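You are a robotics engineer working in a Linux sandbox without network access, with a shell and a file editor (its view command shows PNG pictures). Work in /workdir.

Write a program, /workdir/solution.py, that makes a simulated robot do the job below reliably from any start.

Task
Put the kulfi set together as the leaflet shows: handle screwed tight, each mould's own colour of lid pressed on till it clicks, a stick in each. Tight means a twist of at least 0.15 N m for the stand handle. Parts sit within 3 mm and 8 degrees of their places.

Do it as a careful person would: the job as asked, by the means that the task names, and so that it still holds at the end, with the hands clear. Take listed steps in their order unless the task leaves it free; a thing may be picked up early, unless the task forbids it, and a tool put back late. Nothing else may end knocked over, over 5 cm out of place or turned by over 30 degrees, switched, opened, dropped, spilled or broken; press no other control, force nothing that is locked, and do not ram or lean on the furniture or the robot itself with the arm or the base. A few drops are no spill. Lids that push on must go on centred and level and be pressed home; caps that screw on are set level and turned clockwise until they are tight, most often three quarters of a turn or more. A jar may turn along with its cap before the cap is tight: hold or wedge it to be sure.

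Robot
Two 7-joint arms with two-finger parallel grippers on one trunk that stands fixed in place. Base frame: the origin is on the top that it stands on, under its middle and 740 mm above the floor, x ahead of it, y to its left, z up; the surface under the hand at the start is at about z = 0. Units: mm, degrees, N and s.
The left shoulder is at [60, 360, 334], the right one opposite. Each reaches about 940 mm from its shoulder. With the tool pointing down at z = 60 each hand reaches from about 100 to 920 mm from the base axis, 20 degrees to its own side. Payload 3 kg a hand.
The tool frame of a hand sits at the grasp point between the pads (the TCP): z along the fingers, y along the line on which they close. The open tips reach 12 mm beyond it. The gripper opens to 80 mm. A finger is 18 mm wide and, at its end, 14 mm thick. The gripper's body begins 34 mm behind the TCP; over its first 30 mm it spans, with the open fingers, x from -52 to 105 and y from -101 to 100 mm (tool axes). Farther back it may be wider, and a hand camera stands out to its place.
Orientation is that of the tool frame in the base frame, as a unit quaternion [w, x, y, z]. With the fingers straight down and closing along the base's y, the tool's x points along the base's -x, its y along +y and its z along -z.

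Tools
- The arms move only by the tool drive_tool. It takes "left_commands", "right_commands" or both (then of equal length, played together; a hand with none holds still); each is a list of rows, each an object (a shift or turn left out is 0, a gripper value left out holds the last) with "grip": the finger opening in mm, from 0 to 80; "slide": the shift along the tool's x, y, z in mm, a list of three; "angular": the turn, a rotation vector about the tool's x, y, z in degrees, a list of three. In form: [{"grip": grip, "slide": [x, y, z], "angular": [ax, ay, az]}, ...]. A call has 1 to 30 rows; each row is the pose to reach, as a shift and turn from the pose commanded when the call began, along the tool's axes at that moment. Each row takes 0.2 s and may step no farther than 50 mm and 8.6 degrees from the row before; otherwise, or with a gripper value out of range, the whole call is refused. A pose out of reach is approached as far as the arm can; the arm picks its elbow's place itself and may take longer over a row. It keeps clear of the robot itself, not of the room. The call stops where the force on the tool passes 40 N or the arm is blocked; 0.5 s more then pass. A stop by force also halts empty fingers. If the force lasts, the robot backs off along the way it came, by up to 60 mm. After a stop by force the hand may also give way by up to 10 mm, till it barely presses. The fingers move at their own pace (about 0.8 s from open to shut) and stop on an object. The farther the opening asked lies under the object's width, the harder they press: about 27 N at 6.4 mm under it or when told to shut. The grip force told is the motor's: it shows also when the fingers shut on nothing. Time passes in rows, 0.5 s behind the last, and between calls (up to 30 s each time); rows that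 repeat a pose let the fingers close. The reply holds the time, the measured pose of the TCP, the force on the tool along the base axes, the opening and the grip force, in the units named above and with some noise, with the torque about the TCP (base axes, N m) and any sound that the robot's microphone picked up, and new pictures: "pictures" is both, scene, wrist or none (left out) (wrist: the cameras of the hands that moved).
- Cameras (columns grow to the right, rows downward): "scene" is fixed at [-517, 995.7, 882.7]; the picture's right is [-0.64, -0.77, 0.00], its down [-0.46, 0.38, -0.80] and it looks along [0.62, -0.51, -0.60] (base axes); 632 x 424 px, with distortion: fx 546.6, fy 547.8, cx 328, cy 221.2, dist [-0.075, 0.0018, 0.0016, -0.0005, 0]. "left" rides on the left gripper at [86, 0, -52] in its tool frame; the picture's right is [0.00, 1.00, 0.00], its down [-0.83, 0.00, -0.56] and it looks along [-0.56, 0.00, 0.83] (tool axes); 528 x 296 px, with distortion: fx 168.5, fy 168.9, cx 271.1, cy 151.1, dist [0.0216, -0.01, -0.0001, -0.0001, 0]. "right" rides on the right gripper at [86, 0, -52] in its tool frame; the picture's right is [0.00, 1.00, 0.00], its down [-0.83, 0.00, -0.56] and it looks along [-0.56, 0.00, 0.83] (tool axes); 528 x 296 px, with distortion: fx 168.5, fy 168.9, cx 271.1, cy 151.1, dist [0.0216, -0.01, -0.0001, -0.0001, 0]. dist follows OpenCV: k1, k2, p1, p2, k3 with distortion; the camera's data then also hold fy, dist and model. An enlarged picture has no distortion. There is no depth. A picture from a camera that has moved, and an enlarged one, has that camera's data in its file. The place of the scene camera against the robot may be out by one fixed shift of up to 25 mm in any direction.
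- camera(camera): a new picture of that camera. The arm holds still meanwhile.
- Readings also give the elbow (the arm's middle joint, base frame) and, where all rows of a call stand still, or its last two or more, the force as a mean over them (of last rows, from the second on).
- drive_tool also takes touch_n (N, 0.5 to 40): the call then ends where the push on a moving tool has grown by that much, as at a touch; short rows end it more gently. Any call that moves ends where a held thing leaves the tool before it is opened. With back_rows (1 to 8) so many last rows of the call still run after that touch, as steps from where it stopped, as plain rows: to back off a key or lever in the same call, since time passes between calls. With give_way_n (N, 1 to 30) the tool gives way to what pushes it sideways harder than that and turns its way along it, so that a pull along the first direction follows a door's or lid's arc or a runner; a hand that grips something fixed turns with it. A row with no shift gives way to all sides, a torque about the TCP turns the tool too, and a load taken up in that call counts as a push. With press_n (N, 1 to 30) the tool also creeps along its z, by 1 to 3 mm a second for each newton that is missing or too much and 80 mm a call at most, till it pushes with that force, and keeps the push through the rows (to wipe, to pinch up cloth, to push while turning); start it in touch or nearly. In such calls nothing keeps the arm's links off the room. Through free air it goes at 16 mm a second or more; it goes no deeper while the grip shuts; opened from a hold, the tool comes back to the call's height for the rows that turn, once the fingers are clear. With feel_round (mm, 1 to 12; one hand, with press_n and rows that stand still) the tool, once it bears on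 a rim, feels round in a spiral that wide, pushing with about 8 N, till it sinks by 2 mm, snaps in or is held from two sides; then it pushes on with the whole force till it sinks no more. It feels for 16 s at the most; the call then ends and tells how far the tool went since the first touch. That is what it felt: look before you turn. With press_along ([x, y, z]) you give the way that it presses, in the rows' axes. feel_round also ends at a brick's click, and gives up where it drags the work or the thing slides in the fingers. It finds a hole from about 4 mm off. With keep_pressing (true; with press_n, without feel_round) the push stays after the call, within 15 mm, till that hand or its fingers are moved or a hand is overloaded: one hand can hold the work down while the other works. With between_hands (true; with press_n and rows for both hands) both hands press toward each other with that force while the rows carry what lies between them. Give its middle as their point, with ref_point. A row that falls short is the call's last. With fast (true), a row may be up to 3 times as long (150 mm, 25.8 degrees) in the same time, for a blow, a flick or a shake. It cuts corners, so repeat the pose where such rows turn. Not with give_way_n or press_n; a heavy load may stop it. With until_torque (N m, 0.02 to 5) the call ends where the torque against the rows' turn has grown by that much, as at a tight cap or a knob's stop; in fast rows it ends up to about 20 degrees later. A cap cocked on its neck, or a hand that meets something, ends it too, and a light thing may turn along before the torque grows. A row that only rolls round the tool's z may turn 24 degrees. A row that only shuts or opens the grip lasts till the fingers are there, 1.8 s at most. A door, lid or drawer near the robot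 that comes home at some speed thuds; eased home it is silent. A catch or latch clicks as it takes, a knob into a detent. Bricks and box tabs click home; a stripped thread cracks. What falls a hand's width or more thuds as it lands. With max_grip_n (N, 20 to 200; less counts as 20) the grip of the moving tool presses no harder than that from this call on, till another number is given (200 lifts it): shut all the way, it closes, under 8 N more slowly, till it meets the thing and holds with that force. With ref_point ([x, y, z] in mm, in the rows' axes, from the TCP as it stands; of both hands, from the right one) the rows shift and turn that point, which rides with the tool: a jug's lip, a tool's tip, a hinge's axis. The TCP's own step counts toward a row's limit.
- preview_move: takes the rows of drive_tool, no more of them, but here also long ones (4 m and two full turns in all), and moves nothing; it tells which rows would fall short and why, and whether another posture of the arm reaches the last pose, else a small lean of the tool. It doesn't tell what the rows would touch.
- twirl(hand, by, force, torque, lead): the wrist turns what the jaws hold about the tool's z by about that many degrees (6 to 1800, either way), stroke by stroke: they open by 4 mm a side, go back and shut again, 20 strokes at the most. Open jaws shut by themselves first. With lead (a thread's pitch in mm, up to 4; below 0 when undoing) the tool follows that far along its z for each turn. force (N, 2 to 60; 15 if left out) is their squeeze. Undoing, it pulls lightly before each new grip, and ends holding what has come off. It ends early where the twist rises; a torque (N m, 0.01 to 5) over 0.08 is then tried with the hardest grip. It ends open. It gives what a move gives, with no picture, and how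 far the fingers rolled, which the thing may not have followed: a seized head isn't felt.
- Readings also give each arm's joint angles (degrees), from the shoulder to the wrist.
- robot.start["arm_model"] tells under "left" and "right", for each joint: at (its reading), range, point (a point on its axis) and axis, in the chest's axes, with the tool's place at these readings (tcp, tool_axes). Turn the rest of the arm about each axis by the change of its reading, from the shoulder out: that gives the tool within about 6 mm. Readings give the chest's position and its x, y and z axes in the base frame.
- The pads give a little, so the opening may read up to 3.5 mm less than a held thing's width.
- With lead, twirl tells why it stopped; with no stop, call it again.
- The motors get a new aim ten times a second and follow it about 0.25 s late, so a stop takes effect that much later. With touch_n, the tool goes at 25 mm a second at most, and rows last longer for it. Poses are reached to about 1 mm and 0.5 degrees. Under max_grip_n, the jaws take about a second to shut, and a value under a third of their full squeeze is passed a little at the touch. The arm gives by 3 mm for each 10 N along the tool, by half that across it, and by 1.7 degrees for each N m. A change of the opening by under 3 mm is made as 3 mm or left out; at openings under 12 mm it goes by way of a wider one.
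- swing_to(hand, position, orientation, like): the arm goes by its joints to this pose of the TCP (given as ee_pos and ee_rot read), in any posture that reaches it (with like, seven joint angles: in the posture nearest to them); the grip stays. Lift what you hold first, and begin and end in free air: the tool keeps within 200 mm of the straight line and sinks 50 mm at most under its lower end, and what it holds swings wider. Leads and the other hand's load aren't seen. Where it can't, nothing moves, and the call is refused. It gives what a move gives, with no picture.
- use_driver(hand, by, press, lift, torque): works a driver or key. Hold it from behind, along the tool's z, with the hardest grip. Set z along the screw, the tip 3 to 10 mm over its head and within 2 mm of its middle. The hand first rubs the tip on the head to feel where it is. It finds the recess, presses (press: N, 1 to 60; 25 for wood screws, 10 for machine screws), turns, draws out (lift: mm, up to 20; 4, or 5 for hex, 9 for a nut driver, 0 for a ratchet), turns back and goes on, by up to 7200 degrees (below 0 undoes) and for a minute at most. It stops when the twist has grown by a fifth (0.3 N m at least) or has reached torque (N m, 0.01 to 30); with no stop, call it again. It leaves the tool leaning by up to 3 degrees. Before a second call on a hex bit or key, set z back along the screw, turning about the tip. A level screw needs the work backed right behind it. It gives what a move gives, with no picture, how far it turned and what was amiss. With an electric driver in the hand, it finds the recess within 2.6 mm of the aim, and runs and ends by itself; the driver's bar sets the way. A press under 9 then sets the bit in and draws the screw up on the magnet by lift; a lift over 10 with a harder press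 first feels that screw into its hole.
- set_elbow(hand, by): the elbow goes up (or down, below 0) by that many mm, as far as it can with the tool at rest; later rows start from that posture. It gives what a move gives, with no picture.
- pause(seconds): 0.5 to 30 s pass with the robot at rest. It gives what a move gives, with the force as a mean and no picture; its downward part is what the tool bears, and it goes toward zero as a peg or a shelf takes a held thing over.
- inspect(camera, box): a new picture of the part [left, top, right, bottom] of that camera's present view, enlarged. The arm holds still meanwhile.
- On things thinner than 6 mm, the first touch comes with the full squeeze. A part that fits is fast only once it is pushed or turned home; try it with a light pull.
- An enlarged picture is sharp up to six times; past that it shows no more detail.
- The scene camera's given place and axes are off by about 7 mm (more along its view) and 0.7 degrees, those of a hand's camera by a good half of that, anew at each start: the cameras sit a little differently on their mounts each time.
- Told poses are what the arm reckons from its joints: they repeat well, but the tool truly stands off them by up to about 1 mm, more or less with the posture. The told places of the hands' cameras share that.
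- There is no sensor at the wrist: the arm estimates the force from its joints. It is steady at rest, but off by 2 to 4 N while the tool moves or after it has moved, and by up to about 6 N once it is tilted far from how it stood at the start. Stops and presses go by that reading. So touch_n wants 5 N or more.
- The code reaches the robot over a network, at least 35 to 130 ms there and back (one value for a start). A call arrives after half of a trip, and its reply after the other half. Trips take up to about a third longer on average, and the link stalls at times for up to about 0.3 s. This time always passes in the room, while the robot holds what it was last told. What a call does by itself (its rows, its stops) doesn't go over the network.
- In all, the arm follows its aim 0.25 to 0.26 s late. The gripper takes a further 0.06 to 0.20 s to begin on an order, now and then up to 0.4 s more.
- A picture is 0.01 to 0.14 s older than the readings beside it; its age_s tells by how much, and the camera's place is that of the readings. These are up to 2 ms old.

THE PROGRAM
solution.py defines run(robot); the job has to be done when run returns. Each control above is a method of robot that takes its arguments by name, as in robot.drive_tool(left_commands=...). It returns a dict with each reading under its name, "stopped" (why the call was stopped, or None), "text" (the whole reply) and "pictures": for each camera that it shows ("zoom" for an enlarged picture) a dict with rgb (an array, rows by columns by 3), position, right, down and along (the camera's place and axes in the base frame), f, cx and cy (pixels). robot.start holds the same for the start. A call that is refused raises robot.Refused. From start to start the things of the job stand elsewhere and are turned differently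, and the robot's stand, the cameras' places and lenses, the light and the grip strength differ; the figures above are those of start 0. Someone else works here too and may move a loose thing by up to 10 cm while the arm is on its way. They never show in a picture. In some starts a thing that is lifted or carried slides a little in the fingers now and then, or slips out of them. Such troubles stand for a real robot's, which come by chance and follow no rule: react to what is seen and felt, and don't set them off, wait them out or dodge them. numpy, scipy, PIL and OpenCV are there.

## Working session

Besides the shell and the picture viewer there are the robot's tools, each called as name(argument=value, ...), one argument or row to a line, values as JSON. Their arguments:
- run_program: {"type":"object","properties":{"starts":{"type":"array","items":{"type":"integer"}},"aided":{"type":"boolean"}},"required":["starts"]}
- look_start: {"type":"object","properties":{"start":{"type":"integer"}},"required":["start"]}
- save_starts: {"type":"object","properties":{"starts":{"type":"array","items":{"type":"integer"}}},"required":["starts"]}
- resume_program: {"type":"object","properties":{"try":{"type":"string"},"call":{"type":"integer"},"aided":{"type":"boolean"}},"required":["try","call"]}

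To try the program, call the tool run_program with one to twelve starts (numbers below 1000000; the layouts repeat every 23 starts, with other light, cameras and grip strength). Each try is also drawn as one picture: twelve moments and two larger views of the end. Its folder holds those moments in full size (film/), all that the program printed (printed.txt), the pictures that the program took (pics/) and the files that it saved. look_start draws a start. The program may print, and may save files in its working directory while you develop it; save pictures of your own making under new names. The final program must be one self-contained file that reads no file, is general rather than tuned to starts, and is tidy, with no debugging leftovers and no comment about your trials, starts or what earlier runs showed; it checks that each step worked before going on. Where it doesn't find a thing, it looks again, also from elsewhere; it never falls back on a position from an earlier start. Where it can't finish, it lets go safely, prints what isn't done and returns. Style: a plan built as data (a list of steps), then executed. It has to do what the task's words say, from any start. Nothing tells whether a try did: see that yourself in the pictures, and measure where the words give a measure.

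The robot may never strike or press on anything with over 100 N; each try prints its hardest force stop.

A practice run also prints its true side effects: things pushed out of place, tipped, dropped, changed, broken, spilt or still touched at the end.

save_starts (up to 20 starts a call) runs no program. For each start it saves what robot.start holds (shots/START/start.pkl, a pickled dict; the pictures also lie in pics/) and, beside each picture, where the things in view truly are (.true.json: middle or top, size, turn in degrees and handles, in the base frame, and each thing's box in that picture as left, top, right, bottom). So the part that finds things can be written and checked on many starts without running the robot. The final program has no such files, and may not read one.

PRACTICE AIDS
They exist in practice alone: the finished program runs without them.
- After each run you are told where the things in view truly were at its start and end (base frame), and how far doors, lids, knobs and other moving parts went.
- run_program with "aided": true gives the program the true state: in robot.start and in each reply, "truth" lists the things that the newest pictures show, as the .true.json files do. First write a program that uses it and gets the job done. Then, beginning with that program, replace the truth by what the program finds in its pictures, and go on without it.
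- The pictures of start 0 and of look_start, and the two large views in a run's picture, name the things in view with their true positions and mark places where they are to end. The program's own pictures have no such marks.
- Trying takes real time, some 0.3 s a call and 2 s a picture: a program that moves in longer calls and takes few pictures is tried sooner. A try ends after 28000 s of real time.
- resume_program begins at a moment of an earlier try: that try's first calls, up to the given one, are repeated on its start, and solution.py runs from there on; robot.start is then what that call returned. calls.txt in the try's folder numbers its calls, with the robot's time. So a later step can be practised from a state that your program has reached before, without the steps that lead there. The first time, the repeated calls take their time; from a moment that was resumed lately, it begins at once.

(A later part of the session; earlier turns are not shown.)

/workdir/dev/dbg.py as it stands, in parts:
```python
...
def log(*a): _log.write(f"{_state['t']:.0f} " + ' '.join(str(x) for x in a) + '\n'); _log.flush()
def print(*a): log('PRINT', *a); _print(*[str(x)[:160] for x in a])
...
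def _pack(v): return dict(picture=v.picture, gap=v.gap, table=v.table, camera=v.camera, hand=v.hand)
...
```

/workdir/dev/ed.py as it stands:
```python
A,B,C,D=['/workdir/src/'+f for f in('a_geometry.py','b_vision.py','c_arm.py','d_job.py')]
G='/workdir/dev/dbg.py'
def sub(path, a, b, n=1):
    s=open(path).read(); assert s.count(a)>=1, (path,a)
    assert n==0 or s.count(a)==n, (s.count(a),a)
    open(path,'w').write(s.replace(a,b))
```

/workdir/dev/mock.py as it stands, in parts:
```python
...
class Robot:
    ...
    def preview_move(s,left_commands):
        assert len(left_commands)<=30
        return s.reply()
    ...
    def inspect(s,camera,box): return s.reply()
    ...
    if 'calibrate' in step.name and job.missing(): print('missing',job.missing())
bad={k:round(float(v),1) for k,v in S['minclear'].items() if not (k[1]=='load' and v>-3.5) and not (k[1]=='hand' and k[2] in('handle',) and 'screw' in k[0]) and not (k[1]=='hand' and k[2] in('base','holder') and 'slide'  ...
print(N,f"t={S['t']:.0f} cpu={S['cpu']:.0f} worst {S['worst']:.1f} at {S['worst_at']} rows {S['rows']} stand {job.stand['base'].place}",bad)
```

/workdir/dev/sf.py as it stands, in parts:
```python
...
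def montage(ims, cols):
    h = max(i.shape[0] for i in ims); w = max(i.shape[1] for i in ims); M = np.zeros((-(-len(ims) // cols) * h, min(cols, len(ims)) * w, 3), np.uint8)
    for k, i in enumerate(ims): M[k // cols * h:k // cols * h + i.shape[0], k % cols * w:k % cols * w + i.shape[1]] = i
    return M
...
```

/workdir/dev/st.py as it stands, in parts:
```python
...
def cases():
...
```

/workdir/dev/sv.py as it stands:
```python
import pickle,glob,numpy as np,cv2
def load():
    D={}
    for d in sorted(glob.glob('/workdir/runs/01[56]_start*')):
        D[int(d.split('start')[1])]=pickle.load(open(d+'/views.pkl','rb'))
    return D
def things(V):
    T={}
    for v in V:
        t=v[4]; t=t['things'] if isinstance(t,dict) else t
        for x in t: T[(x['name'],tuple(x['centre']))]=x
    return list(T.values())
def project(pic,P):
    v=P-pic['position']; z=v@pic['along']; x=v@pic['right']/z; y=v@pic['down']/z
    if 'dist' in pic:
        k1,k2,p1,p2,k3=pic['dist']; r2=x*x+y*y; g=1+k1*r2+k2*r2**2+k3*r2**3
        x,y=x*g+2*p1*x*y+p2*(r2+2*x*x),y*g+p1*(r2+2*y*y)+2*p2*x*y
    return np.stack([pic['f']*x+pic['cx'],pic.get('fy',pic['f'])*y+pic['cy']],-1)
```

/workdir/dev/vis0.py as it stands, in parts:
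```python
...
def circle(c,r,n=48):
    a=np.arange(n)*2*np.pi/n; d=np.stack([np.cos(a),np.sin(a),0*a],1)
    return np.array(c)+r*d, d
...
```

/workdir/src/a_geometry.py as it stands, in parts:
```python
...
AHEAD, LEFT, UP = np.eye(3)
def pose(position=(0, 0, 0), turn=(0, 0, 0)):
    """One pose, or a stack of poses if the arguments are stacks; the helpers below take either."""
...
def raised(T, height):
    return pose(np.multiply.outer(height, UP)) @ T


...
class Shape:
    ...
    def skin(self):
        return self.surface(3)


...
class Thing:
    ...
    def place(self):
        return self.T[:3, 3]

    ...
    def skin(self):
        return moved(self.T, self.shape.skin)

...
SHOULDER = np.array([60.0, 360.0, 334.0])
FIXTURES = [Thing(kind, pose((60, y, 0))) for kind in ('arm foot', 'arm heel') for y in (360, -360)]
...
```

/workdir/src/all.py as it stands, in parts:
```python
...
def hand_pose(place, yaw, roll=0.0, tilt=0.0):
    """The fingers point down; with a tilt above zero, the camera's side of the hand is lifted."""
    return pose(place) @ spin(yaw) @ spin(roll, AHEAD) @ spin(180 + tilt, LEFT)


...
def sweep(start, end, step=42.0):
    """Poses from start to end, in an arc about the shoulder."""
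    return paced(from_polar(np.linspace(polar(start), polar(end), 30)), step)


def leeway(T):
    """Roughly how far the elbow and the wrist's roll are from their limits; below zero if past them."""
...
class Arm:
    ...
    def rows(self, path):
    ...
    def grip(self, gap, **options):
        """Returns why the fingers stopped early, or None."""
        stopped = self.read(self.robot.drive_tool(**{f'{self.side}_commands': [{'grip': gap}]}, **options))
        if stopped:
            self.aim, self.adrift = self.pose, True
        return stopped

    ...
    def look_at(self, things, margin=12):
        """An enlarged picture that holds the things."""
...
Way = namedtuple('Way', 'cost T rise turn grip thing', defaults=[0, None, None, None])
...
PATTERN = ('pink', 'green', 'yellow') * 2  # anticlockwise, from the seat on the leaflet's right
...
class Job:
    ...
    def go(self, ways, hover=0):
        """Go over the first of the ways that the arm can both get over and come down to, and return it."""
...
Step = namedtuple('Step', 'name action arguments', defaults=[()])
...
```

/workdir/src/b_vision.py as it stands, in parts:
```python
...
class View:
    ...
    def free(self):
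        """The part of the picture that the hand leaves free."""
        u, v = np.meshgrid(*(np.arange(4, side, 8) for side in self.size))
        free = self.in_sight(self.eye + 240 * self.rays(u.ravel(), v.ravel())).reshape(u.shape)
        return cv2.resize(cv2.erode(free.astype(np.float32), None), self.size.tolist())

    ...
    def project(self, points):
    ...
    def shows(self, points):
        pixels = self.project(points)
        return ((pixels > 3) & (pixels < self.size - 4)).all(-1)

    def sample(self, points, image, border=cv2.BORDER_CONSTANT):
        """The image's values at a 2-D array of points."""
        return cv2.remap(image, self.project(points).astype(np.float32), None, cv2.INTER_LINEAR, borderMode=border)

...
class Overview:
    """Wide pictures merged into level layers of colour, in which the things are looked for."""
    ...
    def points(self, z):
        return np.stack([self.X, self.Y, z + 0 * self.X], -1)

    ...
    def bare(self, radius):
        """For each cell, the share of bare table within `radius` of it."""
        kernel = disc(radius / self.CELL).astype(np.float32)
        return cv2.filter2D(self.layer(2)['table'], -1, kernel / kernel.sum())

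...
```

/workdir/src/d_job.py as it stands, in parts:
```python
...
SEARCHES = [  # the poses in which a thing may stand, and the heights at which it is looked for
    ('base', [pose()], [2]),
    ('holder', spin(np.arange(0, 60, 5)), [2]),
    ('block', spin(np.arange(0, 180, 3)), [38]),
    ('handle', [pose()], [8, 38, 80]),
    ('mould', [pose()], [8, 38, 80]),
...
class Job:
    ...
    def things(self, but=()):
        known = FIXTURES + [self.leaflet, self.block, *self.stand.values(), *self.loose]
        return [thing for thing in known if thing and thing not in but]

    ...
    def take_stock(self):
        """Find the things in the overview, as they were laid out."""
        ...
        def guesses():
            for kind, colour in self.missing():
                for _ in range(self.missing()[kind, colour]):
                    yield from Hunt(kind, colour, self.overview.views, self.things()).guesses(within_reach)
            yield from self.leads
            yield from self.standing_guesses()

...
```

```bash
cd /workdir && grep -n -B2 -A32 "def take_stock" old/d_job.py | head -70; cat > v/k3.py <<'EOF'
import sys; sys.path.insert(0,'/workdir/dev')
from st import *
NAME = {'base':'kulfi stand base','holder':'mould holder','mould':'kulfi mould','lid':'mould lid','handle':'stand handle','stick':'bamboo stick'}
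for name,R,views,truth in cases():
    if not truth: continue
    job=Job(R); job.overview=O=Overview(views); job.take_stock(); e={}
    for th in job.things():
        if th.kind in NAME: e[th.kind]=max(e.get(th.kind,0),round(min(norm(np.array(t['centre'])-th.middle) for t in truth if t['name']==NAME[th.kind])))
    print(name,e,[(k,[(round(float(l),2),*th.place[:2].astype(int).tolist()) for l,th in O.guesses(k,'white',st,h,FIXTURES+[job.leaflet])][:3]) for k,st,h in SEARCHES[:2]])
EOF
python3 v/k3.py
```

```text
111-                    thing.T = shift @ thing.T
112-
113:    def take_stock(self, known=()):
114-        """Find the things in the overview. Returns what is missing."""
115-        overview = self.overview
116-        self.loose = [thing for thing in self.loose if thing.kind == 'stick' and not thing.fallen and thing in known]
117-        if not self.leaflet:
118-            stances = [spin(a) for a in range(-90, 91, 3)]
119-            feet = overview.guesses('leaflet foot', 'white', stances, [2], FIXTURES)
120-            self.leaflet = Thing('leaflet', feet[0][1].T) if feet else None
121-        if self.stand:
122-            lead = self.stand.get('holder', self.stand['base'])
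123-            self.track(lead, self.stand.values(), lead.place[2] + 2)
124-        if self.block:
125-            self.track(self.block, [self.block] + self.loose, 38)
126-        taken, missing = self.things(), list(KIT)
127-        for thing in taken + self.carried():
128-            if (thing.kind, thing.colour) in missing:
129-                missing.remove((thing.kind, thing.colour))
130-        guesses = [(likeness - 0.25 * thing.fallen * (kind != 'stick'), thing)
131-                   for kind, stances, heights in SEARCHES for colour in COLOURS
132-                   if (kind, colour) in missing and (self.block or kind != 'stick')
133-                   for likeness, thing in overview.guesses(kind, colour, stances, heights, taken)]
134-        guesses += [(LIKELY, thing) for thing in self.last_resorts()]
135-        for likeness, thing in sorted(guesses, key=lambda guess: -guess[0]):
136-            thing = next((other for other in known if other.resembles(thing)), thing)
137-            if (likeness < LIKELY or (thing.kind, thing.colour) not in missing or overlaps(thing, self.things())
138-                    or any(decoy.resembles(thing) for decoy in self.decoys)):
139-                continue
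140-            missing.remove((thing.kind, thing.colour))
141-            if thing.kind == 'base':
142-                self.stand['base'] = thing
143-            elif thing.kind == 'block':
144-                self.block = thing
145-                self.loose += [Thing('stick', thing.T @ hole, 'wood') for hole in BLOCK_HOLES]
old0 {'base': 0, 'holder': 2, 'lid': 281, 'mould': 7, 'handle': 2, 'stick': 5} [('base', [(0.85, 261, 387), (0.37, 477, 408), (0.33, 243, 405)]), ('holder', [(0.85, 450, 387), (0.31, 261, 387), (0.36, 456, 339)])]
old1 {'base': 6, 'lid': 99, 'holder': 6, 'stick': 7, 'mould': 7, 'handle': 5} [('base', [(0.66, 231, 321), (0.29, 255, 312), (0.32, 213, 303)]), ('holder', [(0.73, 450, 426), (0.26, 231, 321), (0.35, 411, 402)])]
old2 {'base': 1, 'lid': 305, 'mould': 19, 'holder': 4, 'handle': 1, 'stick': 13} [('base', [(0.66, 288, 270), (0.36, 285, 243), (0.41, 420, 117)]), ('holder', [(0.55, 423, 117), (0.22, 285, 270), (0.3, 393, 81)])]
old3 {'base': 2, 'holder': 3, 'lid': 291, 'mould': 8, 'stick': 1, 'handle': 16} [('base', [(0.69, 222, 333), (0.38, 204, 315), (0.29, 231, 309)]), ('holder', [(0.78, 429, 312), (0.24, 222, 330), (0.34, 441, 261)])]
old4 {'base': 2, 'mould': 7, 'lid': 274, 'handle': 1, 'stick': 8, 'holder': 6} [('base', [(0.58, 240, 339), (0.27, 258, 321), (0.29, 258, 357)]), ('holder', [(0.6, 444, 336), (0.2, 237, 339), (0.31, 483, 363)])]
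old5 {'base': 5, 'lid': 224, 'mould': 6, 'holder': 4, 'stick': 4, 'handle': 7} [('base', [(0.59, 237, 354), (0.25, 255, 372), (0.27, 219, 336)]), ('holder', [(0.61, 444, 249), (0.2, 237, 357), (0.3, 405, 222)])]
old6 {'base': 2, 'lid': 3, 'holder': 4, 'stick': 6, 'mould': 4, 'handle': 3} [('base', [(0.83, 231, 279), (0.34, 213, 261), (0.29, 249, 297)]), ('holder', [(0.7, 462, 288), (0.27, 231, 279), (0.34, 420, 261)])]
old7 {'base': 3, 'mould': 11, 'holder': 3, 'lid': 182, 'stick': 8, 'handle': 7} [('base', [(0.65, 231, 228), (0.29, 207, 219), (0.3, 213, 246)]), ('holder', [(0.66, 423, 324), (0.22, 228, 228), (0.33, 462, 348)])]
old8 {'base': 4, 'mould': 3, 'lid': 272, 'holder': 3, 'handle': 1, 'stick': 14} [('base', [(0.77, 231, 147), (0.43, 429, 171), (0.3, 213, 165)]), ('holder', [(0.7, 429, 168), (0.22, 231, 147), (0.34, 471, 198)])]
old9 {'base': 2, 'lid': 83, 'mould': 5, 'holder': 4, 'stick': 4, 'handle': 3} [('base', [(0.68, 231, 270), (0.42, 447, 237), (0.31, 420, 216)]), ('holder', [(0.74, 447, 237), (0.32, 408, 207), (0.29, 486, 264)])]
old10 {'base': 5, 'mould': 6, 'lid': 186, 'holder': 4, 'handle': 4, 'stick': 31} [('base', [(0.61, 279, 312), (0.36, 381, 57), (0.34, 303, 321)]), ('holder', [(0.6, 351, 66), (0.24, 279, 312), (0.28, 354, 39)])]
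old11 {'base': 2, 'lid': 182, 'mould': 7, 'holder': 4, 'stick': 5, 'handle': 1} [('base', [(0.71, 354, 348), (0.34, 474, 123), (0.37, 441, 123)]), ('holder', [(0.75, 456, 150), (0.36, 432, 111), (0.35, 408, 153)])]
old14 {'base': 1, 'lid': 291, 'mould': 6, 'handle': 3, 'holder': 9, 'stick': 21} [('base', [(0.7, 252, 144), (0.35, 261, 120), (0.45, 456, 171)]), ('holder', [(0.52, 456, 168), (0.23, 252, 147), (0.2, 255, 120)])]
```

```bash
cd /workdir && python3 - <<'EOF'
import sys; sys.path.insert(0,'/workdir/dev')
from ed import *
sub('/workdir/dev/mock.py', "if not (k[1]=='load' and v>-3.5)", "if not (k[1]=='load' and (v>-3.5 or 'press' in k[0] and 'mould' in k[2] and v>-10.2 or 'put a' in k[0] and k[2]=='block' or 'put a' in k[0] and k[2].split()[0]==PATTERN[int(k[0][-1])-1] or 'seat the' in k[0] and k[2]=='base' or 'start the' in k[0] and k[2] in ('base','holder')))")
EOF
(for n in 0 2 4 6 8 10 14; do python3 dev/mock.py $n 2>&1 | tail -8 | cut -c1-700; done > /tmp/m1.txt &
for n in 1 3 5 7 9 11; do python3 dev/mock.py $n 2>&1 | tail -8| cut -c1-700; done > /tmp/m2.txt; wait); cat /tmp/m1.txt /tmp/m2.txt
```

```text
   set down handle [222. 729.  44.] 0 in start the handle on its stud
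TROUBLE put a stick in lid 6 there is no way there
0 t=900 cpu=43 worst 5.2 at calibrate the camera rows 2732 stand [426. 414.   0.] {('start the handle on its stud', 'hand', 'handle'): 0.1, ('put a stick in lid 5', 'reach', ''): -60.5}
   set down pink lid [456. 378.  10.] 0 in press a pink lid on mould 1
TROUBLE press a pink lid on mould 4 no pink lid can be taken
   set down yellow lid [213.  -9.  10.] 0 in press a yellow lid on mould 6
2 t=888 cpu=41 worst 4.9 at calibrate the camera rows 2725 stand [414. 204.   0.] {('start the handle on its stud', 'hand', 'handle'): 0.1}
   set down handle [ 60. 756.  44.] 0 in start the handle on its stud
   set down pink mould [285. 684.  42.] 0 in stand a pink mould in seat 4
   set down pink lid [393.  27.  10.] 0 in press a pink lid on mould 4
4 t=976 cpu=45 worst 4.7 at calibrate the camera rows 2968 stand [438. 288.   0.] {('start the handle on its stud', 'hand', 'handle'): 0.1}
   set down handle [213. 729.  44.] 0 in start the handle on its stud
   set down pink lid [222.  72.  10.] 0 in press a pink lid on mould 4
6 t=965 cpu=44 worst 5.0 at calibrate the camera rows 2946 stand [408. 192.   0.] {('start the handle on its stud', 'hand', 'handle'): 0.1}
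   set down handle [339. 648.  44.] 0 in start the handle on its stud
8 t=896 cpu=40 worst 5.1 at calibrate the camera rows 2736 stand [390. 156.   0.] {('start the handle on its stud', 'hand', 'handle'): 0.1}
   set down pink lid [312.  54.  10.] 0 in press a pink lid on mould 1
   set down green lid [312.  54.  10.] 0 in press a green lid on mould 2
   set down pink lid [312.  54.  10.] 0 in press a pink lid on mould 4
   set down green lid [123. -72.  10.] 0 in press a green lid on mould 5
10 t=1029 cpu=45 worst 5.0 at calibrate the camera rows 3179 stand [432. 258.   0.] {('start the handle on its stud', 'hand', 'handle'): 0.1}
TROUBLE start the handle on its stud there is no way there
TROUBLE stand a green mould in seat 5 there is no way there
14 t=583 cpu=37 worst 4.9 at calibrate the camera rows 1699 stand [384. 144.   0.] {}
   set down handle [ 60. 756.  44.] 0 in start the handle on its stud
1 t=952 cpu=42 worst 5.4 at calibrate the camera rows 2936 stand [414. 450.   0.] {('start the handle on its stud', 'hand', 'handle'): 0.1}
   set down handle [ 96. 756.  44.] 0 in start the handle on its stud
   set down pink mould [312. 666.  42.] 0 in stand a pink mould in seat 4
   set down pink lid [420. 189.  10.] 0 in press a pink lid on mould 4
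3 t=990 cpu=45 worst 5.1 at calibrate the camera rows 3027 stand [408. 474.   0.] {('start the handle on its stud', 'hand', 'handle'): 0.1}
   set down handle [114. 756.  44.] 0 in start the handle on its stud
5 t=925 cpu=43 worst 4.9 at calibrate the camera rows 2815 stand [414. 252.   0.] {('start the handle on its stud', 'hand', 'handle'): 0.1}
   set down handle [294. 684.  44.] 0 in start the handle on its stud
   set down pink mould [438. 387.  42.] 0 in stand a pink mould in seat 4
   set down green lid [366.  18.  10.] 0 in press a green lid on mould 5
7 t=951 cpu=45 worst 5.1 at calibrate the camera rows 2894 stand [402. 192.   0.] {('start the handle on its stud', 'hand', 'handle'): 0.1}
TROUBLE start the handle on its stud there is no way there
   set down pink mould [294. 684.  43.] 0 in stand a pink mould in seat 4
   set down yellow mould [249. 711.  42.] 0 in stand a yellow mould in seat 6
9 t=750 cpu=41 worst 5.2 at calibrate the camera rows 2221 stand [408. 228.   0.] {}
   set down pink lid [366. 108.  10.] 0 in press a pink lid on mould 1
TROUBLE press a pink lid on mould 4 no pink lid can be taken
   set down yellow lid [213.  -9.  10.] 0 in press a yellow lid on mould 6
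11 t=888 cpu=41 worst 5.8 at calibrate the camera rows 2727 stand [444. 330.   0.] {('start the handle on its stud', 'hand', 'handle'): 0.1}
```

```bash
cd /workdir && cat > v/k4.py <<'EOF'
import sys; sys.path.insert(0,'/workdir/dev')
from st import *
ims=[]
for name,R,views,truth in cases():
    if name not in sys.argv[1:]: continue
    job=Job(R); job.overview=O=Overview(views); job.take_stock()
    P=O.points(2); tot=sum(np.dstack([v.sample(P,v.image*v.free[...,None]),v.sample(P,v.free)]) for v in views)
    im=(tot[...,2::-1]/(tot[...,3:]+1e-3)).clip(0,255).astype(np.uint8).copy()
    im[(abs(O.bare(150)-0.4)<0.006)]=(0,0,255)
    for th in job.things():
        c=((th.skin[:,:2]-(O.X[0,0],O.Y[0,0]))/3).astype(int).clip(0,(399,483)); m=np.zeros(im.shape[:2],np.uint8); m[c[:,0],c[:,1]]=1; m=cv2.morphologyEx(m,cv2.MORPH_CLOSE,None)
        im[(m>0)&(cv2.erode(m,None)==0)]=(255,255,0)
    im=cv2.resize(im[::-1,::-1][30:370],None,fx=1.4,fy=1.4); cv2.putText(im,name,(5,20),0,.6,(255,255,255)); ims.append(im)
cv2.imwrite('v/a.png',montage(ims,2))
EOF
python3 v/k4.py old0 old2 old9 old14 old11 old10
```

```text
(no output)
```

View /workdir/v/a.png

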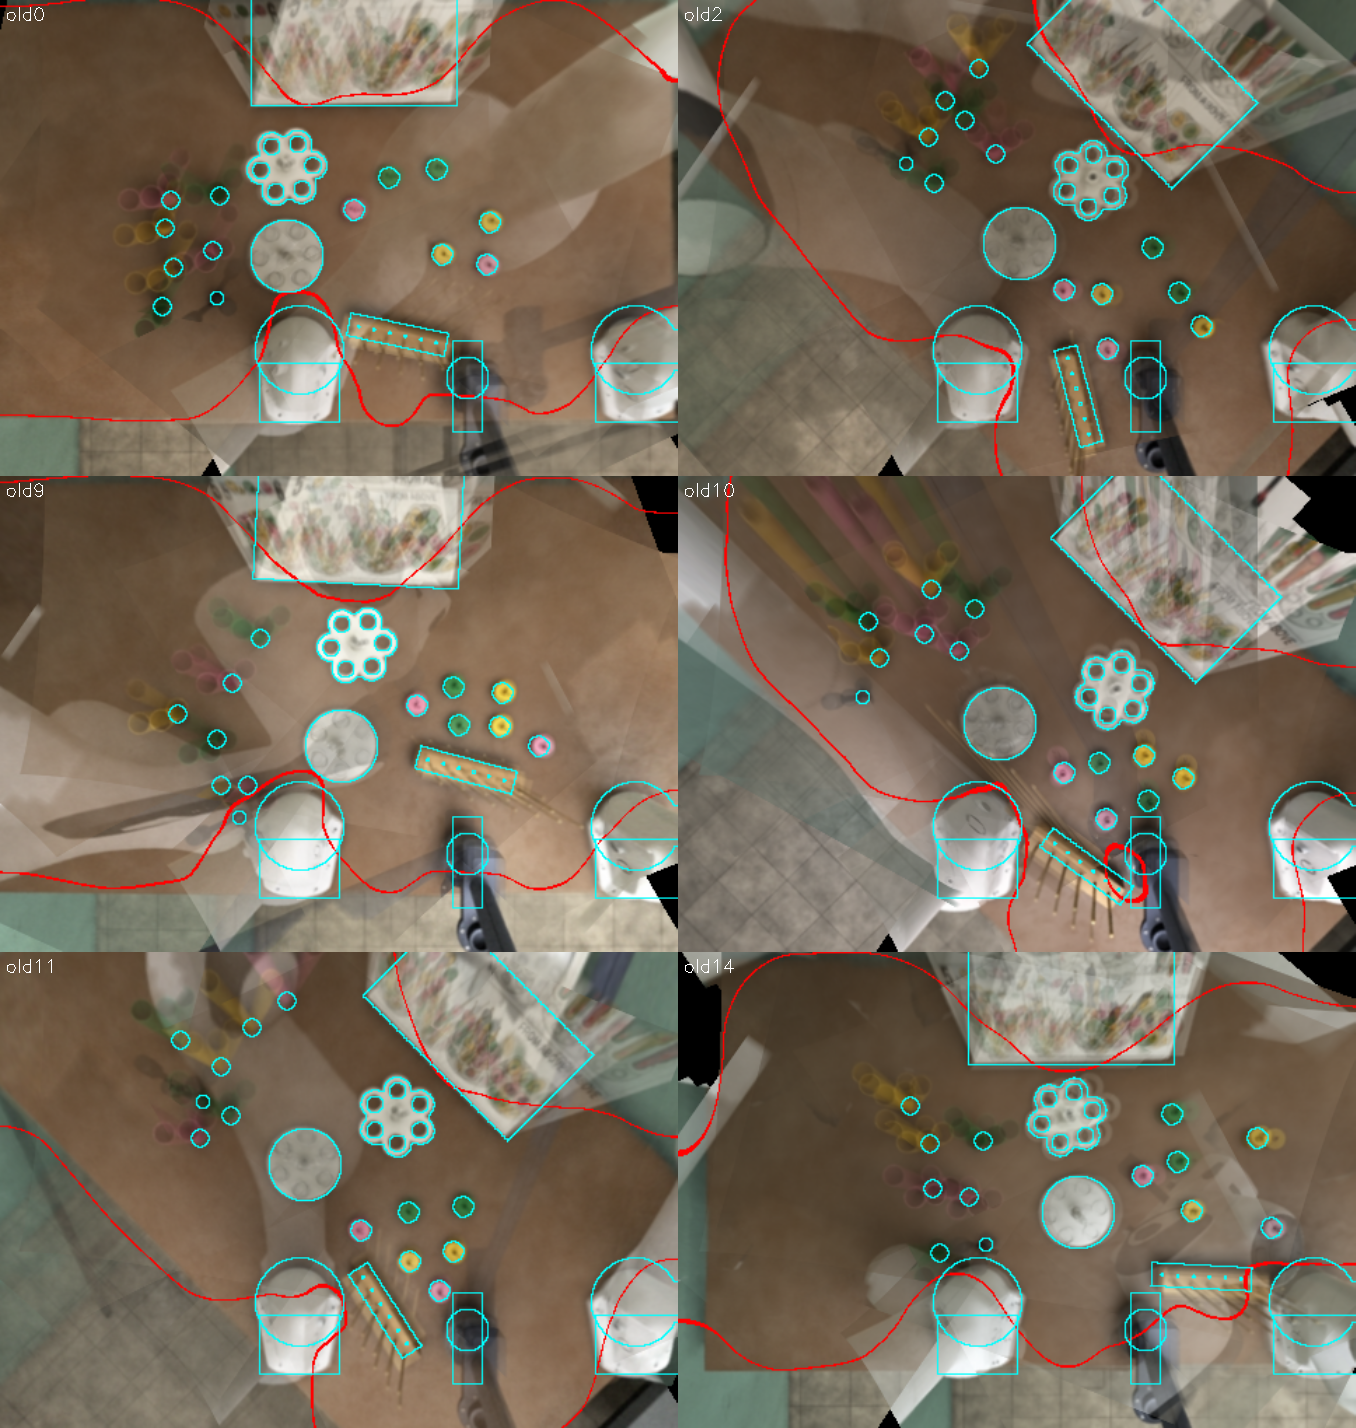

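```bash
cd /workdir && cat > v/k5.py <<'EOF'
import sys; sys.path.insert(0,'/workdir/dev')
from st import *
ims=[]
for name,R,views,truth in cases():
    if name not in sys.argv[1:]: continue
    job=Job(R); job.overview=O=Overview(views); job.take_stock()
    print(name,[(str(t),t.middle) for t in job.loose if norm(t.place[:2])<170 and t.kind!='stick' or norm((t.place-SHOULDER)[:2])<230 and t.kind!='stick'])
    vs=sorted([v for v in views if v.shows(np.array([60,40,50.]))],key=lambda v:norm(v.project(np.array([60,40,50.]))-(264,110)))[:2]
    for v in vs:
        im=cv2.resize(v.picture['rgb'][...,::-1].copy(),None,fx=3,fy=3,interpolation=cv2.INTER_CUBIC)
        for th in FIXTURES[4:]:
            for u in v.project(th.skin[:500]): cv2.circle(im,tuple((u*3+1).astype(int)),1,(0,255,255),-1)
        u,w=(v.project(np.array([60,40,50.]))*3).astype(int); u=np.clip(u,350,1584-350); w=np.clip(w,230,888-230)
        ims.append(im[w-230:w+230,u-350:u+350])
cv2.imwrite('v/a.png',montage(ims,2))
EOF
python3 v/k5.py old2 old11 old0
```

```text
old0 [('handle', array([171., 537.,  44.]))]
old2 [('pink lid', array([189., 174.,  10.])), ('yellow lid', array([ 111., -120.,   10.])), ('pink lid', array([63., 81., 10.]))]
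old11 [('pink lid', array([84., 60., 10.])), ('pink lid', array([213., 228.,  10.]))]
```

View /workdir/v/a.png

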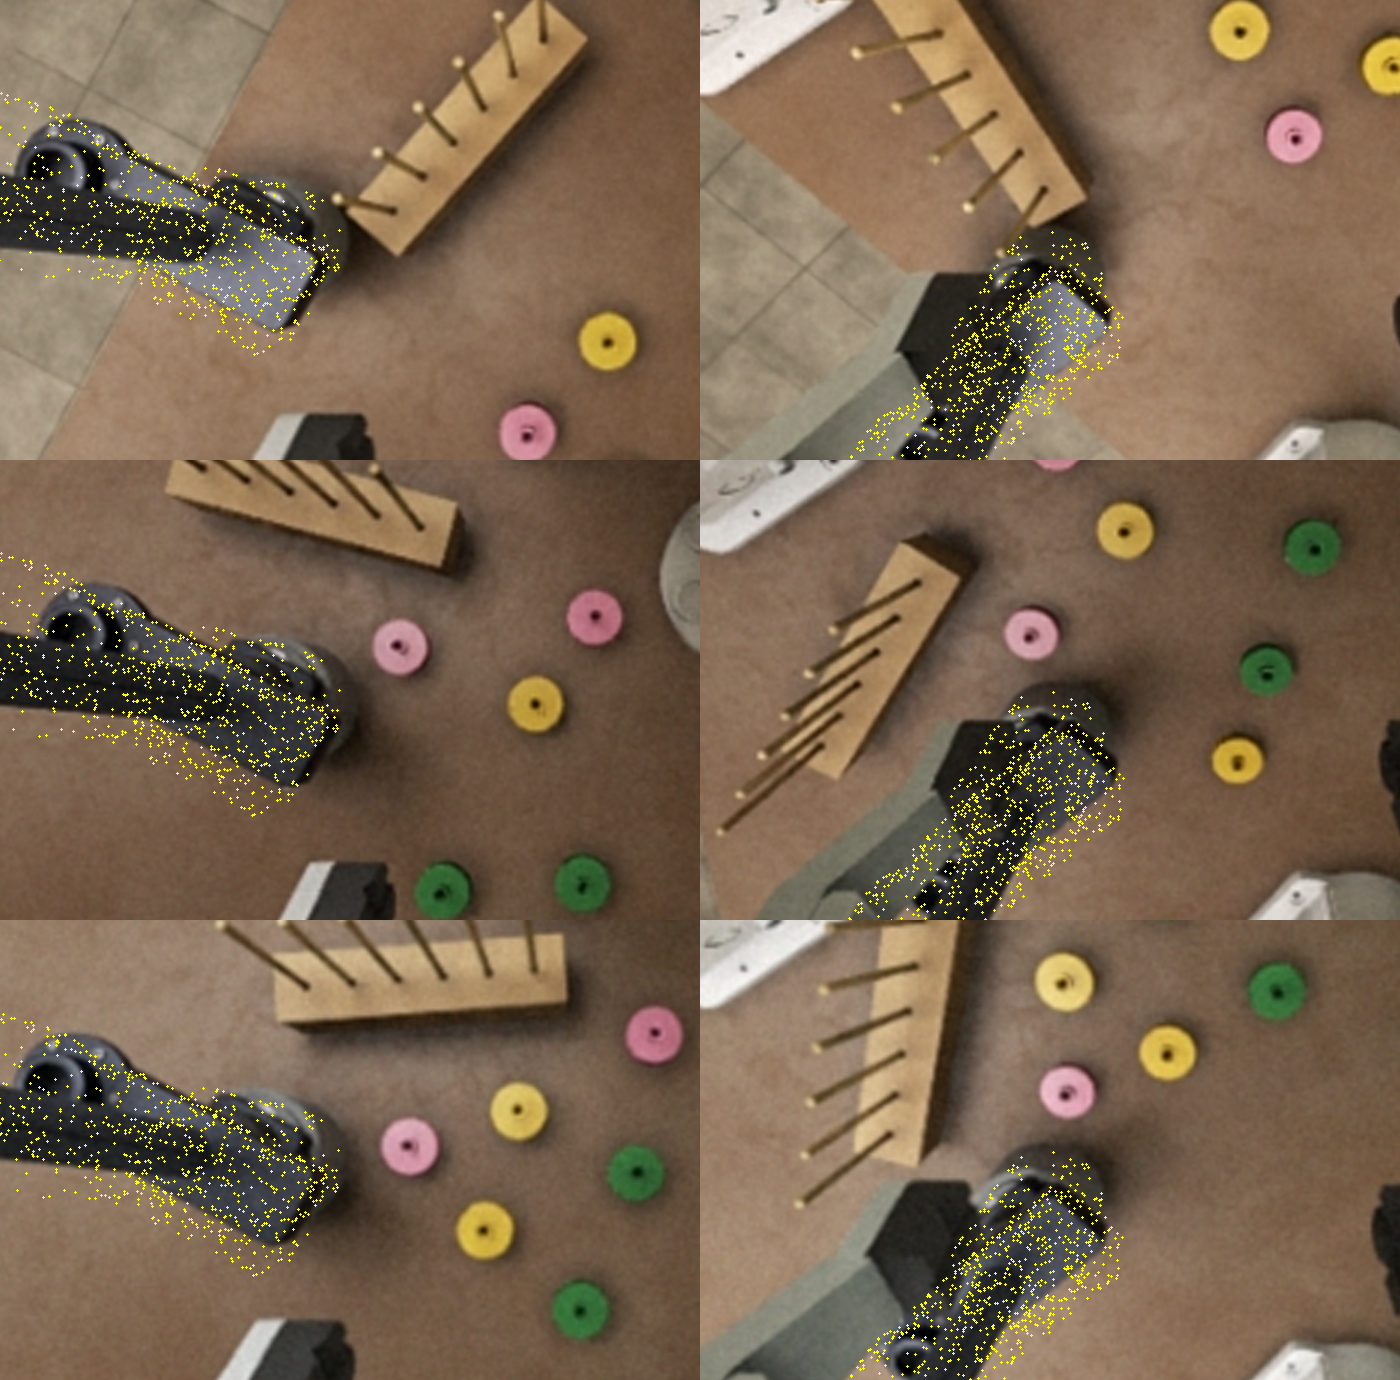

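```bash
cd /workdir && cat > dev/sc_pole.py <<'EOF'
def SCENARIO(plan):
    def probe(job):
        import pickle
        arm = job.arm; out = []
        target = Thing('mould', pose((30, 0, 40)))
        for T in (hand_pose((250, 60, 130), 200, 0, 45), hand_pose((150, 220, 200), 235, 0, 45), hand_pose((60, 130, 260), 270, 0, 15), hand_pose((170, 10, 260), 180, 0, 10), hand_pose((230, -100, 150), 160, 0, 40)):
            try: job.go([Way(0, T)])
            except Trouble as e: log('no', e); continue
            out.append(_pack(arm.look_at([Thing('pole plate', pose()), target], 30)))
        z = job.robot.inspect(camera='scene', box=[400, 120, 560, 300])['pictures']['zoom']
        job.go([Way(0, hand_pose((200, 100, 250), 250, 0, 15))])
        res = []
        lid = min((t for t in job.loose if t.kind == 'lid'), key=lambda t: norm(t.place))
        log('lid', lid.place)
        arm.grip(56)
        for tilt in (0, 18, 36, 54):
            for yaw in range(120, 361, 15):
                T = hand_pose(lid.place + (25 if tilt == 0 else 17) * UP, yaw, 0, tilt)
                if leeway(T) < -10: continue
                path = sweep(arm.aim, raised(T, 230)) + [raised(T, h) for h in (180, 130, 90, 60, 30, 0)]
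                text = job.robot.preview_move(left_commands=arm.rows(path)[-30:])['text']
                res.append((tilt, yaw, len(path), text))
        pickle.dump((out, z, res, arm.mount, [(t.kind, t.T, t.colour) for t in job.things()]), open('probe.pkl', 'wb'))
    return plan[:3] + [Step('probe', probe)]
EOF
dev/build 99 dev/sc_pole.py
```

```text
1592 src/all.py
```

run_program(
  starts=[11,2],
  aided=true,
)

```text
start 11: the program ran to its end; ended at 95 s after 112 calls; force stops 0; side effects: none; picture: runs/021_start11/film.png
truly, at the start (base frame, mm): kulfi stand base middle [356.0, 348.0, 37.0], turned -126.0 degrees; mould holder middle [459.0, 152.0, 11.0], turned -120.0 degrees; kulfi mould middle [412.0, 576.0, 43.0], turned -144.0 degrees; bamboo stick middle [112.0, 219.0, 67.0], turned -147.0 degrees; kulfi mould middle [460.0, 508.0, 43.0], turned -120.0 degrees; bamboo stick middle [84.0, 201.0, 67.0], turned -147.0 degrees; kulfi mould middle [564.0, 529.0, 43.0], turned -129.0 degrees; bamboo stick middle [55.0, 182.0, 67.0], turned -147.0 degrees; kulfi mould middle [710.0, 392.0, 43.0], turned -138.0 degrees; bamboo stick middle [26.0, 164.0, 67.0], turned -147.0 degrees; kulfi mould middle [618.0, 616.0, 43.0], turned -107.0 degrees; bamboo stick middle [-2.0, 146.0, 67.0], turned -147.0 degrees; kulfi mould middle [649.0, 465.0, 43.0], turned -102.0 degrees; bamboo stick middle [-31.0, 127.0, 67.0], turned -147.0 degrees; stand handle middle [490.0, 568.0, 44.0], turned -154.0 degrees; mould lid middle [215.0, 226.0, 10.0], turned -148.0 degrees
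truly, at the end (base frame, mm): kulfi stand base middle [356.0, 348.0, 37.0], turned -126.0 degrees; mould holder middle [459.0, 152.0, 11.0], turned -120.0 degrees; kulfi mould middle [412.0, 576.0, 43.0], turned -144.0 degrees; bamboo stick middle [112.0, 219.0, 67.0], turned -147.0 degrees; kulfi mould middle [460.0, 508.0, 43.0], turned -120.0 degrees; bamboo stick middle [84.0, 201.0, 67.0], turned -147.0 degrees; kulfi mould middle [564.0, 529.0, 43.0], turned -129.0 degrees; bamboo stick middle [55.0, 182.0, 67.0], turned -147.0 degrees; kulfi mould middle [710.0, 392.0, 43.0], turned -138.0 degrees; bamboo stick middle [26.0, 164.0, 67.0], turned -147.0 degrees; kulfi mould middle [618.0, 616.0, 43.0], turned -107.0 degrees; bamboo stick middle [-2.0, 146.0, 67.0], turned -147.0 degrees; kulfi mould middle [649.0, 465.0, 43.0], turned -102.0 degrees; bamboo stick middle [-31.0, 127.0, 67.0], turned -147.0 degrees; stand handle middle [490.0, 568.0, 44.0], turned -154.0 degrees; mould lid middle [215.0, 226.0, 10.0], turned -148.0 degrees
probe: there is no way there
probe: the arm cannot look round
probe: the arm cannot look round
probe: the arm cannot look round
probe: the arm cannot look round
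probe: the arm cannot look round
probe: the arm cannot look round
probe: the arm cannot look round
there is no way there
Not done: probe

start 2: the program ran to its end; ended at 335 s after 242 calls; force stops 0; side effects: none; picture: runs/021_start2/film.png
truly, at the start (base frame, mm): kulfi stand base middle [288.0, 269.0, 37.0], turned -131.0 degrees; mould holder middle [426.0, 115.0, 11.0], turned -128.0 degrees; kulfi mould middle [481.0, 323.0, 43.0], turned -101.0 degrees; bamboo stick middle [36.0, 169.0, 67.0], turned -167.0 degrees; kulfi mould middle [415.0, 455.0, 43.0], turned -158.0 degrees; bamboo stick middle [3.0, 162.0, 67.0], turned -167.0 degrees; kulfi mould middle [518.0, 468.0, 43.0], turned -151.0 degrees; bamboo stick middle [-30.0, 154.0, 67.0], turned -167.0 degrees; kulfi mould middle [611.0, 420.0, 43.0], turned -143.0 degrees; bamboo stick middle [-63.0, 146.0, 67.0], turned -167.0 degrees; kulfi mould middle [551.0, 386.0, 43.0], turned -159.0 degrees; bamboo stick middle [-96.0, 139.0, 67.0], turned -167.0 degrees; kulfi mould middle [670.0, 355.0, 43.0], turned -162.0 degrees; bamboo stick middle [-130.0, 131.0, 67.0], turned -167.0 degrees; stand handle middle [459.0, 514.0, 44.0], turned -102.0 degrees; mould lid middle [185.0, 176.0, 10.0], turned -135.0 degrees
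truly, at the end (base frame, mm): kulfi stand base middle [288.0, 269.0, 37.0], turned -131.0 degrees; mould holder middle [426.0, 115.0, 11.0], turned -128.0 degrees; kulfi mould middle [481.0, 323.0, 43.0], turned -101.0 degrees; bamboo stick middle [36.0, 169.0, 67.0], turned -167.0 degrees; kulfi mould middle [415.0, 455.0, 43.0], turned -158.0 degrees; bamboo stick middle [3.0, 162.0, 67.0], turned -167.0 degrees; kulfi mould middle [518.0, 468.0, 43.0], turned -151.0 degrees; bamboo stick middle [-30.0, 154.0, 67.0], turned -167.0 degrees; kulfi mould middle [611.0, 420.0, 43.0], turned -143.0 degrees; bamboo stick middle [-63.0, 146.0, 67.0], turned -167.0 degrees; kulfi mould middle [551.0, 386.0, 43.0], turned -159.0 degrees; bamboo stick middle [-96.0, 139.0, 67.0], turned -167.0 degrees; kulfi mould middle [670.0, 355.0, 43.0], turned -162.0 degrees; bamboo stick middle [-130.0, 131.0, 67.0], turned -167.0 degrees; stand handle middle [459.0, 514.0, 44.0], turned -102.0 degrees; mould lid middle [185.0, 176.0, 10.0], turned -135.0 degrees
calibrate the camera: the holder is not where it was
calibrate the camera: the holder is not where it was
calibrate the camera: the holder is not where it was
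calibrate the camera: the holder is not where it was
calibrate the camera: the holder is not where it was
calibrate the camera: the holder is not where it was
calibrate the camera: the holder is not where it was
calibrate the camera: the holder is not where it was
Not done: calibrate the camera; probe
```

```bash
cd /workdir; cut -c1-330 runs/021_start11/log.txt | head -50; echo; cut -c1-300 runs/021_start2/log.txt | head -30
```

```text
0 STEP #0 lift the right arm out of the way cpu 0
5 STEP #2 find the parts cpu 0
10   go [ 70 340 320   0   0  35] cost 0.0 rise 0.0 q=[-51 -13 -18 132  -3  95   3] e660
13   go [ 30 400 320   0   0  15] cost 0.0 rise 0.0 q=[-30 -16   0 135   0  75   0] e661
16   go [  5 340 320   0   0  38] cost 0.0 rise 0.0 q=[-17 -11  12 131   1  98  -2] e660
20   go [-40 400 320   0   0  15] cost 0.0 rise 0.0 q=[  4 -19  34 135   9  76  -9] e655
22   go [-62 340 320   0   0  35] cost 0.0 rise 0.0 q=[ 15 -18  44 132   7  96  -9] e653
26   go [-62 340 320 -70   0  20] cost 0.0 rise 0.0 q=[ 36 -37  32 151   0  69 -70] e629
26   take_stock 0 missing {} l-(653,-23) bw(42,177) bw(354,348) lp(84,60) ly(168,30) lp(213,228) lg(252,126) lg(264,9) mp(411,573) mg(618,612) mg(459,507) hw(456,150) my(564,525) ly(147,123) mp(705,387) my(648,462) hb(489,564)
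26 STEP #21 calibrate the camera cpu 1
35   go [-28 381 230   0   0   0] cost 0.1 rise 0.0 q=[  4 -22  26 156  13  44 -10] e655
35   fit0 #24 holder q=0.97 d=[1.2 1.6 0.5] [ 0.4 -0.3 -0.4] | err [-1.8 -0.4  0.5] tilt 0/1 yaw -0.4
38   go [-29 435 142  42   0   0] cost 0.6 rise 0.0 q=[ -6   2  35 150  -3  28  44] e647
38   fit1 #27 holder q=0.98 d=[ 0.8 -1.8  0.6] [ 0.5 -0.  -0. ] | err [-0.9 -2.1  0.6] tilt 0/0 yaw -0.5
41   go [-28 431 142   0   0   0] cost 0.1 rise 0.0 q=[ -7   2  34 151  -2  28   2] e648
41   fit2 #30 holder q=0.98 d=[-1.4  0.5  0.4] [ 0.4 -0.3  0. ] | err [-2.4 -1.5  0.4] tilt 0/0 yaw -0.5
45   go [-26 437 142 -57   0   0] cost 0.6 rise 0.0 q=[ -9   3  34 149  -3  29 -55] e647
45   fit3 #33 holder q=0.97 d=[-0.4  2.1  0.3] [ 0.1 -0.4 -0. ] | err [-2.7  0.6  0.3] tilt 0/0 yaw -0.5
49   go [ -26  457  142 -122    0    0] cost 1.4 rise 0.0 q=[ -17    6   42  146   -8   30 -116] e641
49   fit4 #36 holder q=0.98 d=[1.3 1.5 0.5] [-0.3 -0.2 -0. ] | err [-1.4  2.1  0.5] tilt 0/0 yaw -0.5
49   take_stock 1 missing {} l-(654,-49) bw(36,171) bw(363,345) lg(267,-3) ly(165,21) lg(255,117) mg(474,507) mg(636,618) ly(147,117) my(579,528) lp(216,228) lp(81,54) hb(504,570) my(663,462) mp(720,384) mp(420,576) hw(465,141)
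49 STEP #36 probe cpu 7
61   go [ -58  355  130 -102    0   45] cost 0.0 rise 0.0 q=[ -9 -10  83 159 -58  42 -35] e647
68   go [-57 166 200 -68   0  45] cost 0.0 rise 0.0 q=[ 33 -85  83 174  38  90 -84] e370
68   preview left hand would fall short: row 3 (row 3: the arm would meet the robot's body; short by 7.0 mm and 0.0 degrees; another posture of the arm reaches the last pose)
68 no there is no way there
68   preview left hand would fall short: row 3 (row 3: the arm would meet the robot's body; short by 7.0 mm and 0.0 degrees; another posture of the arm reaches the last pose)
68 no there is no way there
68   preview left hand would fall short: row 3 (row 3: the arm would meet the robot's body; short by 9.0 mm and 0.0 degrees; another posture of the arm reaches the last pose)
68 no there is no way there
68   preview left hand would fall short: row 3 (row 3: the arm would meet the robot's body; short by 11.0 mm and 0.0 degrees; another posture of the arm reaches the last pose)
68 PRINT probe: there is no way there
71   preview left hand would fall short: row 2 (row 2: the arm would meet the robot's body; short by 7.0 mm and 0.0 degrees; another posture of the arm reaches the last pose)
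71   preview left hand would fall short: row 2 (row 2: the arm would meet the robot's body; short by 7.0 mm and 0.0 degrees; another posture of the arm reaches the last pose)
71   preview left hand would fall short: row 2 (row 2: the arm would meet the robot's body; short by 7.0 mm and 0.0 degrees; another posture of the arm reaches the last pose)
71   preview left hand would fall short: row 2 (row 2: the arm would meet the robot's body; short by 7.0 mm and 0.0 degrees; another posture of the arm reaches the last pose)
71   preview left hand would fall short: row 1 (row 1: the arm would meet the robot's body; short by 6.0 mm and 0.0 degrees; another posture of the arm reaches the last pose)
71   preview left hand would fall short: row 2 (row 2: the arm would meet the robot's body; short by 34.0 mm and 0.0 degrees; another posture of the arm reaches the last pose)
71 PRINT probe: the arm cannot look round
74   preview left hand would fall short: row 2 (row 2: the arm would meet the robot's body; short by 7.0 mm and 0.0 degrees; another posture of the arm reaches the last pose)
74   preview left hand would fall short: row 2 (row 2: the arm would meet the robot's body; short by 7.0 mm and 0.0 degrees; another posture of the arm reaches the last pose)
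74   preview left hand would fall short: row 2 (row 2: the arm would meet the robot's body; short by 7.0 mm and 0.0 degrees; another posture of the arm reaches the last pose)
74   preview left hand would fall short: row 2 (row 2: the arm would meet the robot's body; short by 7.0 mm and 0.0 degrees; another posture of the arm reaches the last pose)
74   preview left hand would fall short: row 1 (row 1: the arm would meet the robot's body; short by 6.0 mm and 0.0 degrees; another posture of the arm reaches the last pose)
74   preview left hand would fall short: row 2 (row 2: the arm would meet the robot's body; short by 34.0 mm and 0.0 degrees; another posture of the arm reaches the last pose)
74 PRINT probe: the arm cannot look round
77   preview left hand would fall short: row 2 (row 2: the arm would meet the robot's body; short by 7.0 mm and 0.0 degrees; another posture of the arm reaches the last pose)
77   preview left hand would fall short: row 2 (row 2: the arm would meet the robot's body; short by 7.0 mm and 0.0 degrees; another posture of the arm reaches the last pose)
77   preview left hand would fall short: row 2 (row 2: the arm would meet the robot's body; short by 7.0 mm and 0.0 degrees; another posture of the arm reaches the last pose)
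77   preview left hand would fall short: row 2 (row 2: the arm would meet the robot's body; short by 7.0 mm and 0.0 degrees; another posture of the arm reaches the last pose)

0 STEP #0 lift the right arm out of the way cpu 0
5 STEP #2 find the parts cpu 0
10   go [ 70 340 320   0   0  35] cost 0.0 rise 0.0 q=[-52 -13 -17 132  -2  95   3] e660
13   go [ 30 400 320   0   0  15] cost 0.0 rise 0.0 q=[-32 -16   2 135   0  76   0] e661
16   go [  5 340 320   0   0  38] cost 0.0 rise 0.0 q=[-19 -11  13 131   1  98  -2] e659
19   go [-40 400 320   0   0  15] cost 0.0 rise 0.0 q=[  3 -19  34 135  10  76  -9] e655
21   go [-62 340 320   0   0  35] cost 0.0 rise 0.0 q=[ 13 -18  46 132   8  96 -10] e652
27   go [-62 340 320 -70   0  20] cost 0.0 rise 0.0 q=[ 71 -31   0 150 -18  72 -54] e648
27   take_stock 0 missing {} l-(650,7) bw(-36,150) bw(285,270) lp(60,81) ly(180,93) ly(111,-120) lp(189,174) lg(279,-15) lg(183,-72) my(513,468) mg(549,387) mg(414,456) hw(423,117) my(666,354) mp(477,324) mp(612,417) hb(459,516)
27 STEP #22 calibrate the camera cpu 1
36   go [-34 368 232   0   0   0] cost 0.1 rise 0.0 q=[ 44 -23 -11 159  -6  44   4] e656
36   fit0 #25 holder q=0.97 d=[ 9.4 -5.6 -8.9] [ 0.3  0.4 -2.8] | err [ 6.4 -3.6 -8.9] tilt 0/0 yaw 0.2
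39   go [-36 432 144  42   0   0] cost 0.6 rise 0.0 q=[ 41   1  -6 150   0  29  42] e649
39   fit1 #28 holder q=0.74 d=[ 1.   4.8 -8.3] [-0.1  0.4  0. ] | err [ 7.3  1.3 -8.3] tilt 0/0 yaw 0.2
42   go [-33 425 144   0   0   0] cost 0.1 rise 0.0 q=[ 39   0  -6 152   0  28   0] e650
42   fit2 #31 holder q=0.20 d=[-3.3 -2.5 -4.3] [0.2 0.1 0.6] | err [ 3.9 -1.2 -4.3] tilt 0/0 yaw 0.8
42 PRINT calibrate the camera: the holder is not where it was
49   go [-62 340 320 -70   0  20] cost 0.0 rise 0.0 q=[ 66 -31   5 150 -16  71 -56] e647
53   go [-62 340 320   0   0  35] cost 0.0 rise 0.0 q=[ 52 -13  10 132   1  95  -2] e660
55   go [-40 400 320   0   0  15] cost 0.0 rise 0.0 q=[ 40 -16   0 135   0  75   0] e661
59   go [  5 340 320   0   0  38] cost 0.0 rise 0.0 q=[ 20 -11 -24 131  -3  98   4] e659
61   go [ 30 400 320   0   0  15] cost 0.0 rise 0.0 q=[  6 -19 -34 135  -9  76   8] e655
64   go [ 70 340 320   0   0  35] cost 0.0 rise 0.0 q=[-12 -22 -53 132 -11  96  14] e646
67   take_stock 1 missing {} l-(653,7) bw(-36,150) bw(285,270) lp(60,81) ly(180,93) ly(111,-120) lp(189,174) lg(183,-72) lg(279,-15) my(513,468) mg(549,387) mg(414,456) my(666,354) hw(423,117) mp(477,324) mp(612,417) hb(459,513)
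67 STEP #52 calibrate the camera cpu 7
75   go [-34 368 232   0   0   0] cost 0.1 rise 0.0 q=[ -6 -30  43 158  27  48 -20] e638
75   fit3 #55 holder q=0.98 d=[ 9.2 -5.7 -8.8] [ 0.3  0.4 -2.8] | err [ 6.2 -3.7 -8.8] tilt 0/1 yaw 0.2
79   go [-36 432 144  42   0   0] cost 0.6 rise 0.0 q=[-37   3  71 150  -6  29  46] e648
79   fit4 #58 holder q=0.17 d=[-4.5  4.7 -3.3] [ 0.2  0.3 -0. ] | err [ 1.6  1.1 -3.3] tilt 0/0 yaw 0.2
79 PRINT calibrate the camera: the holder is not where it was
```

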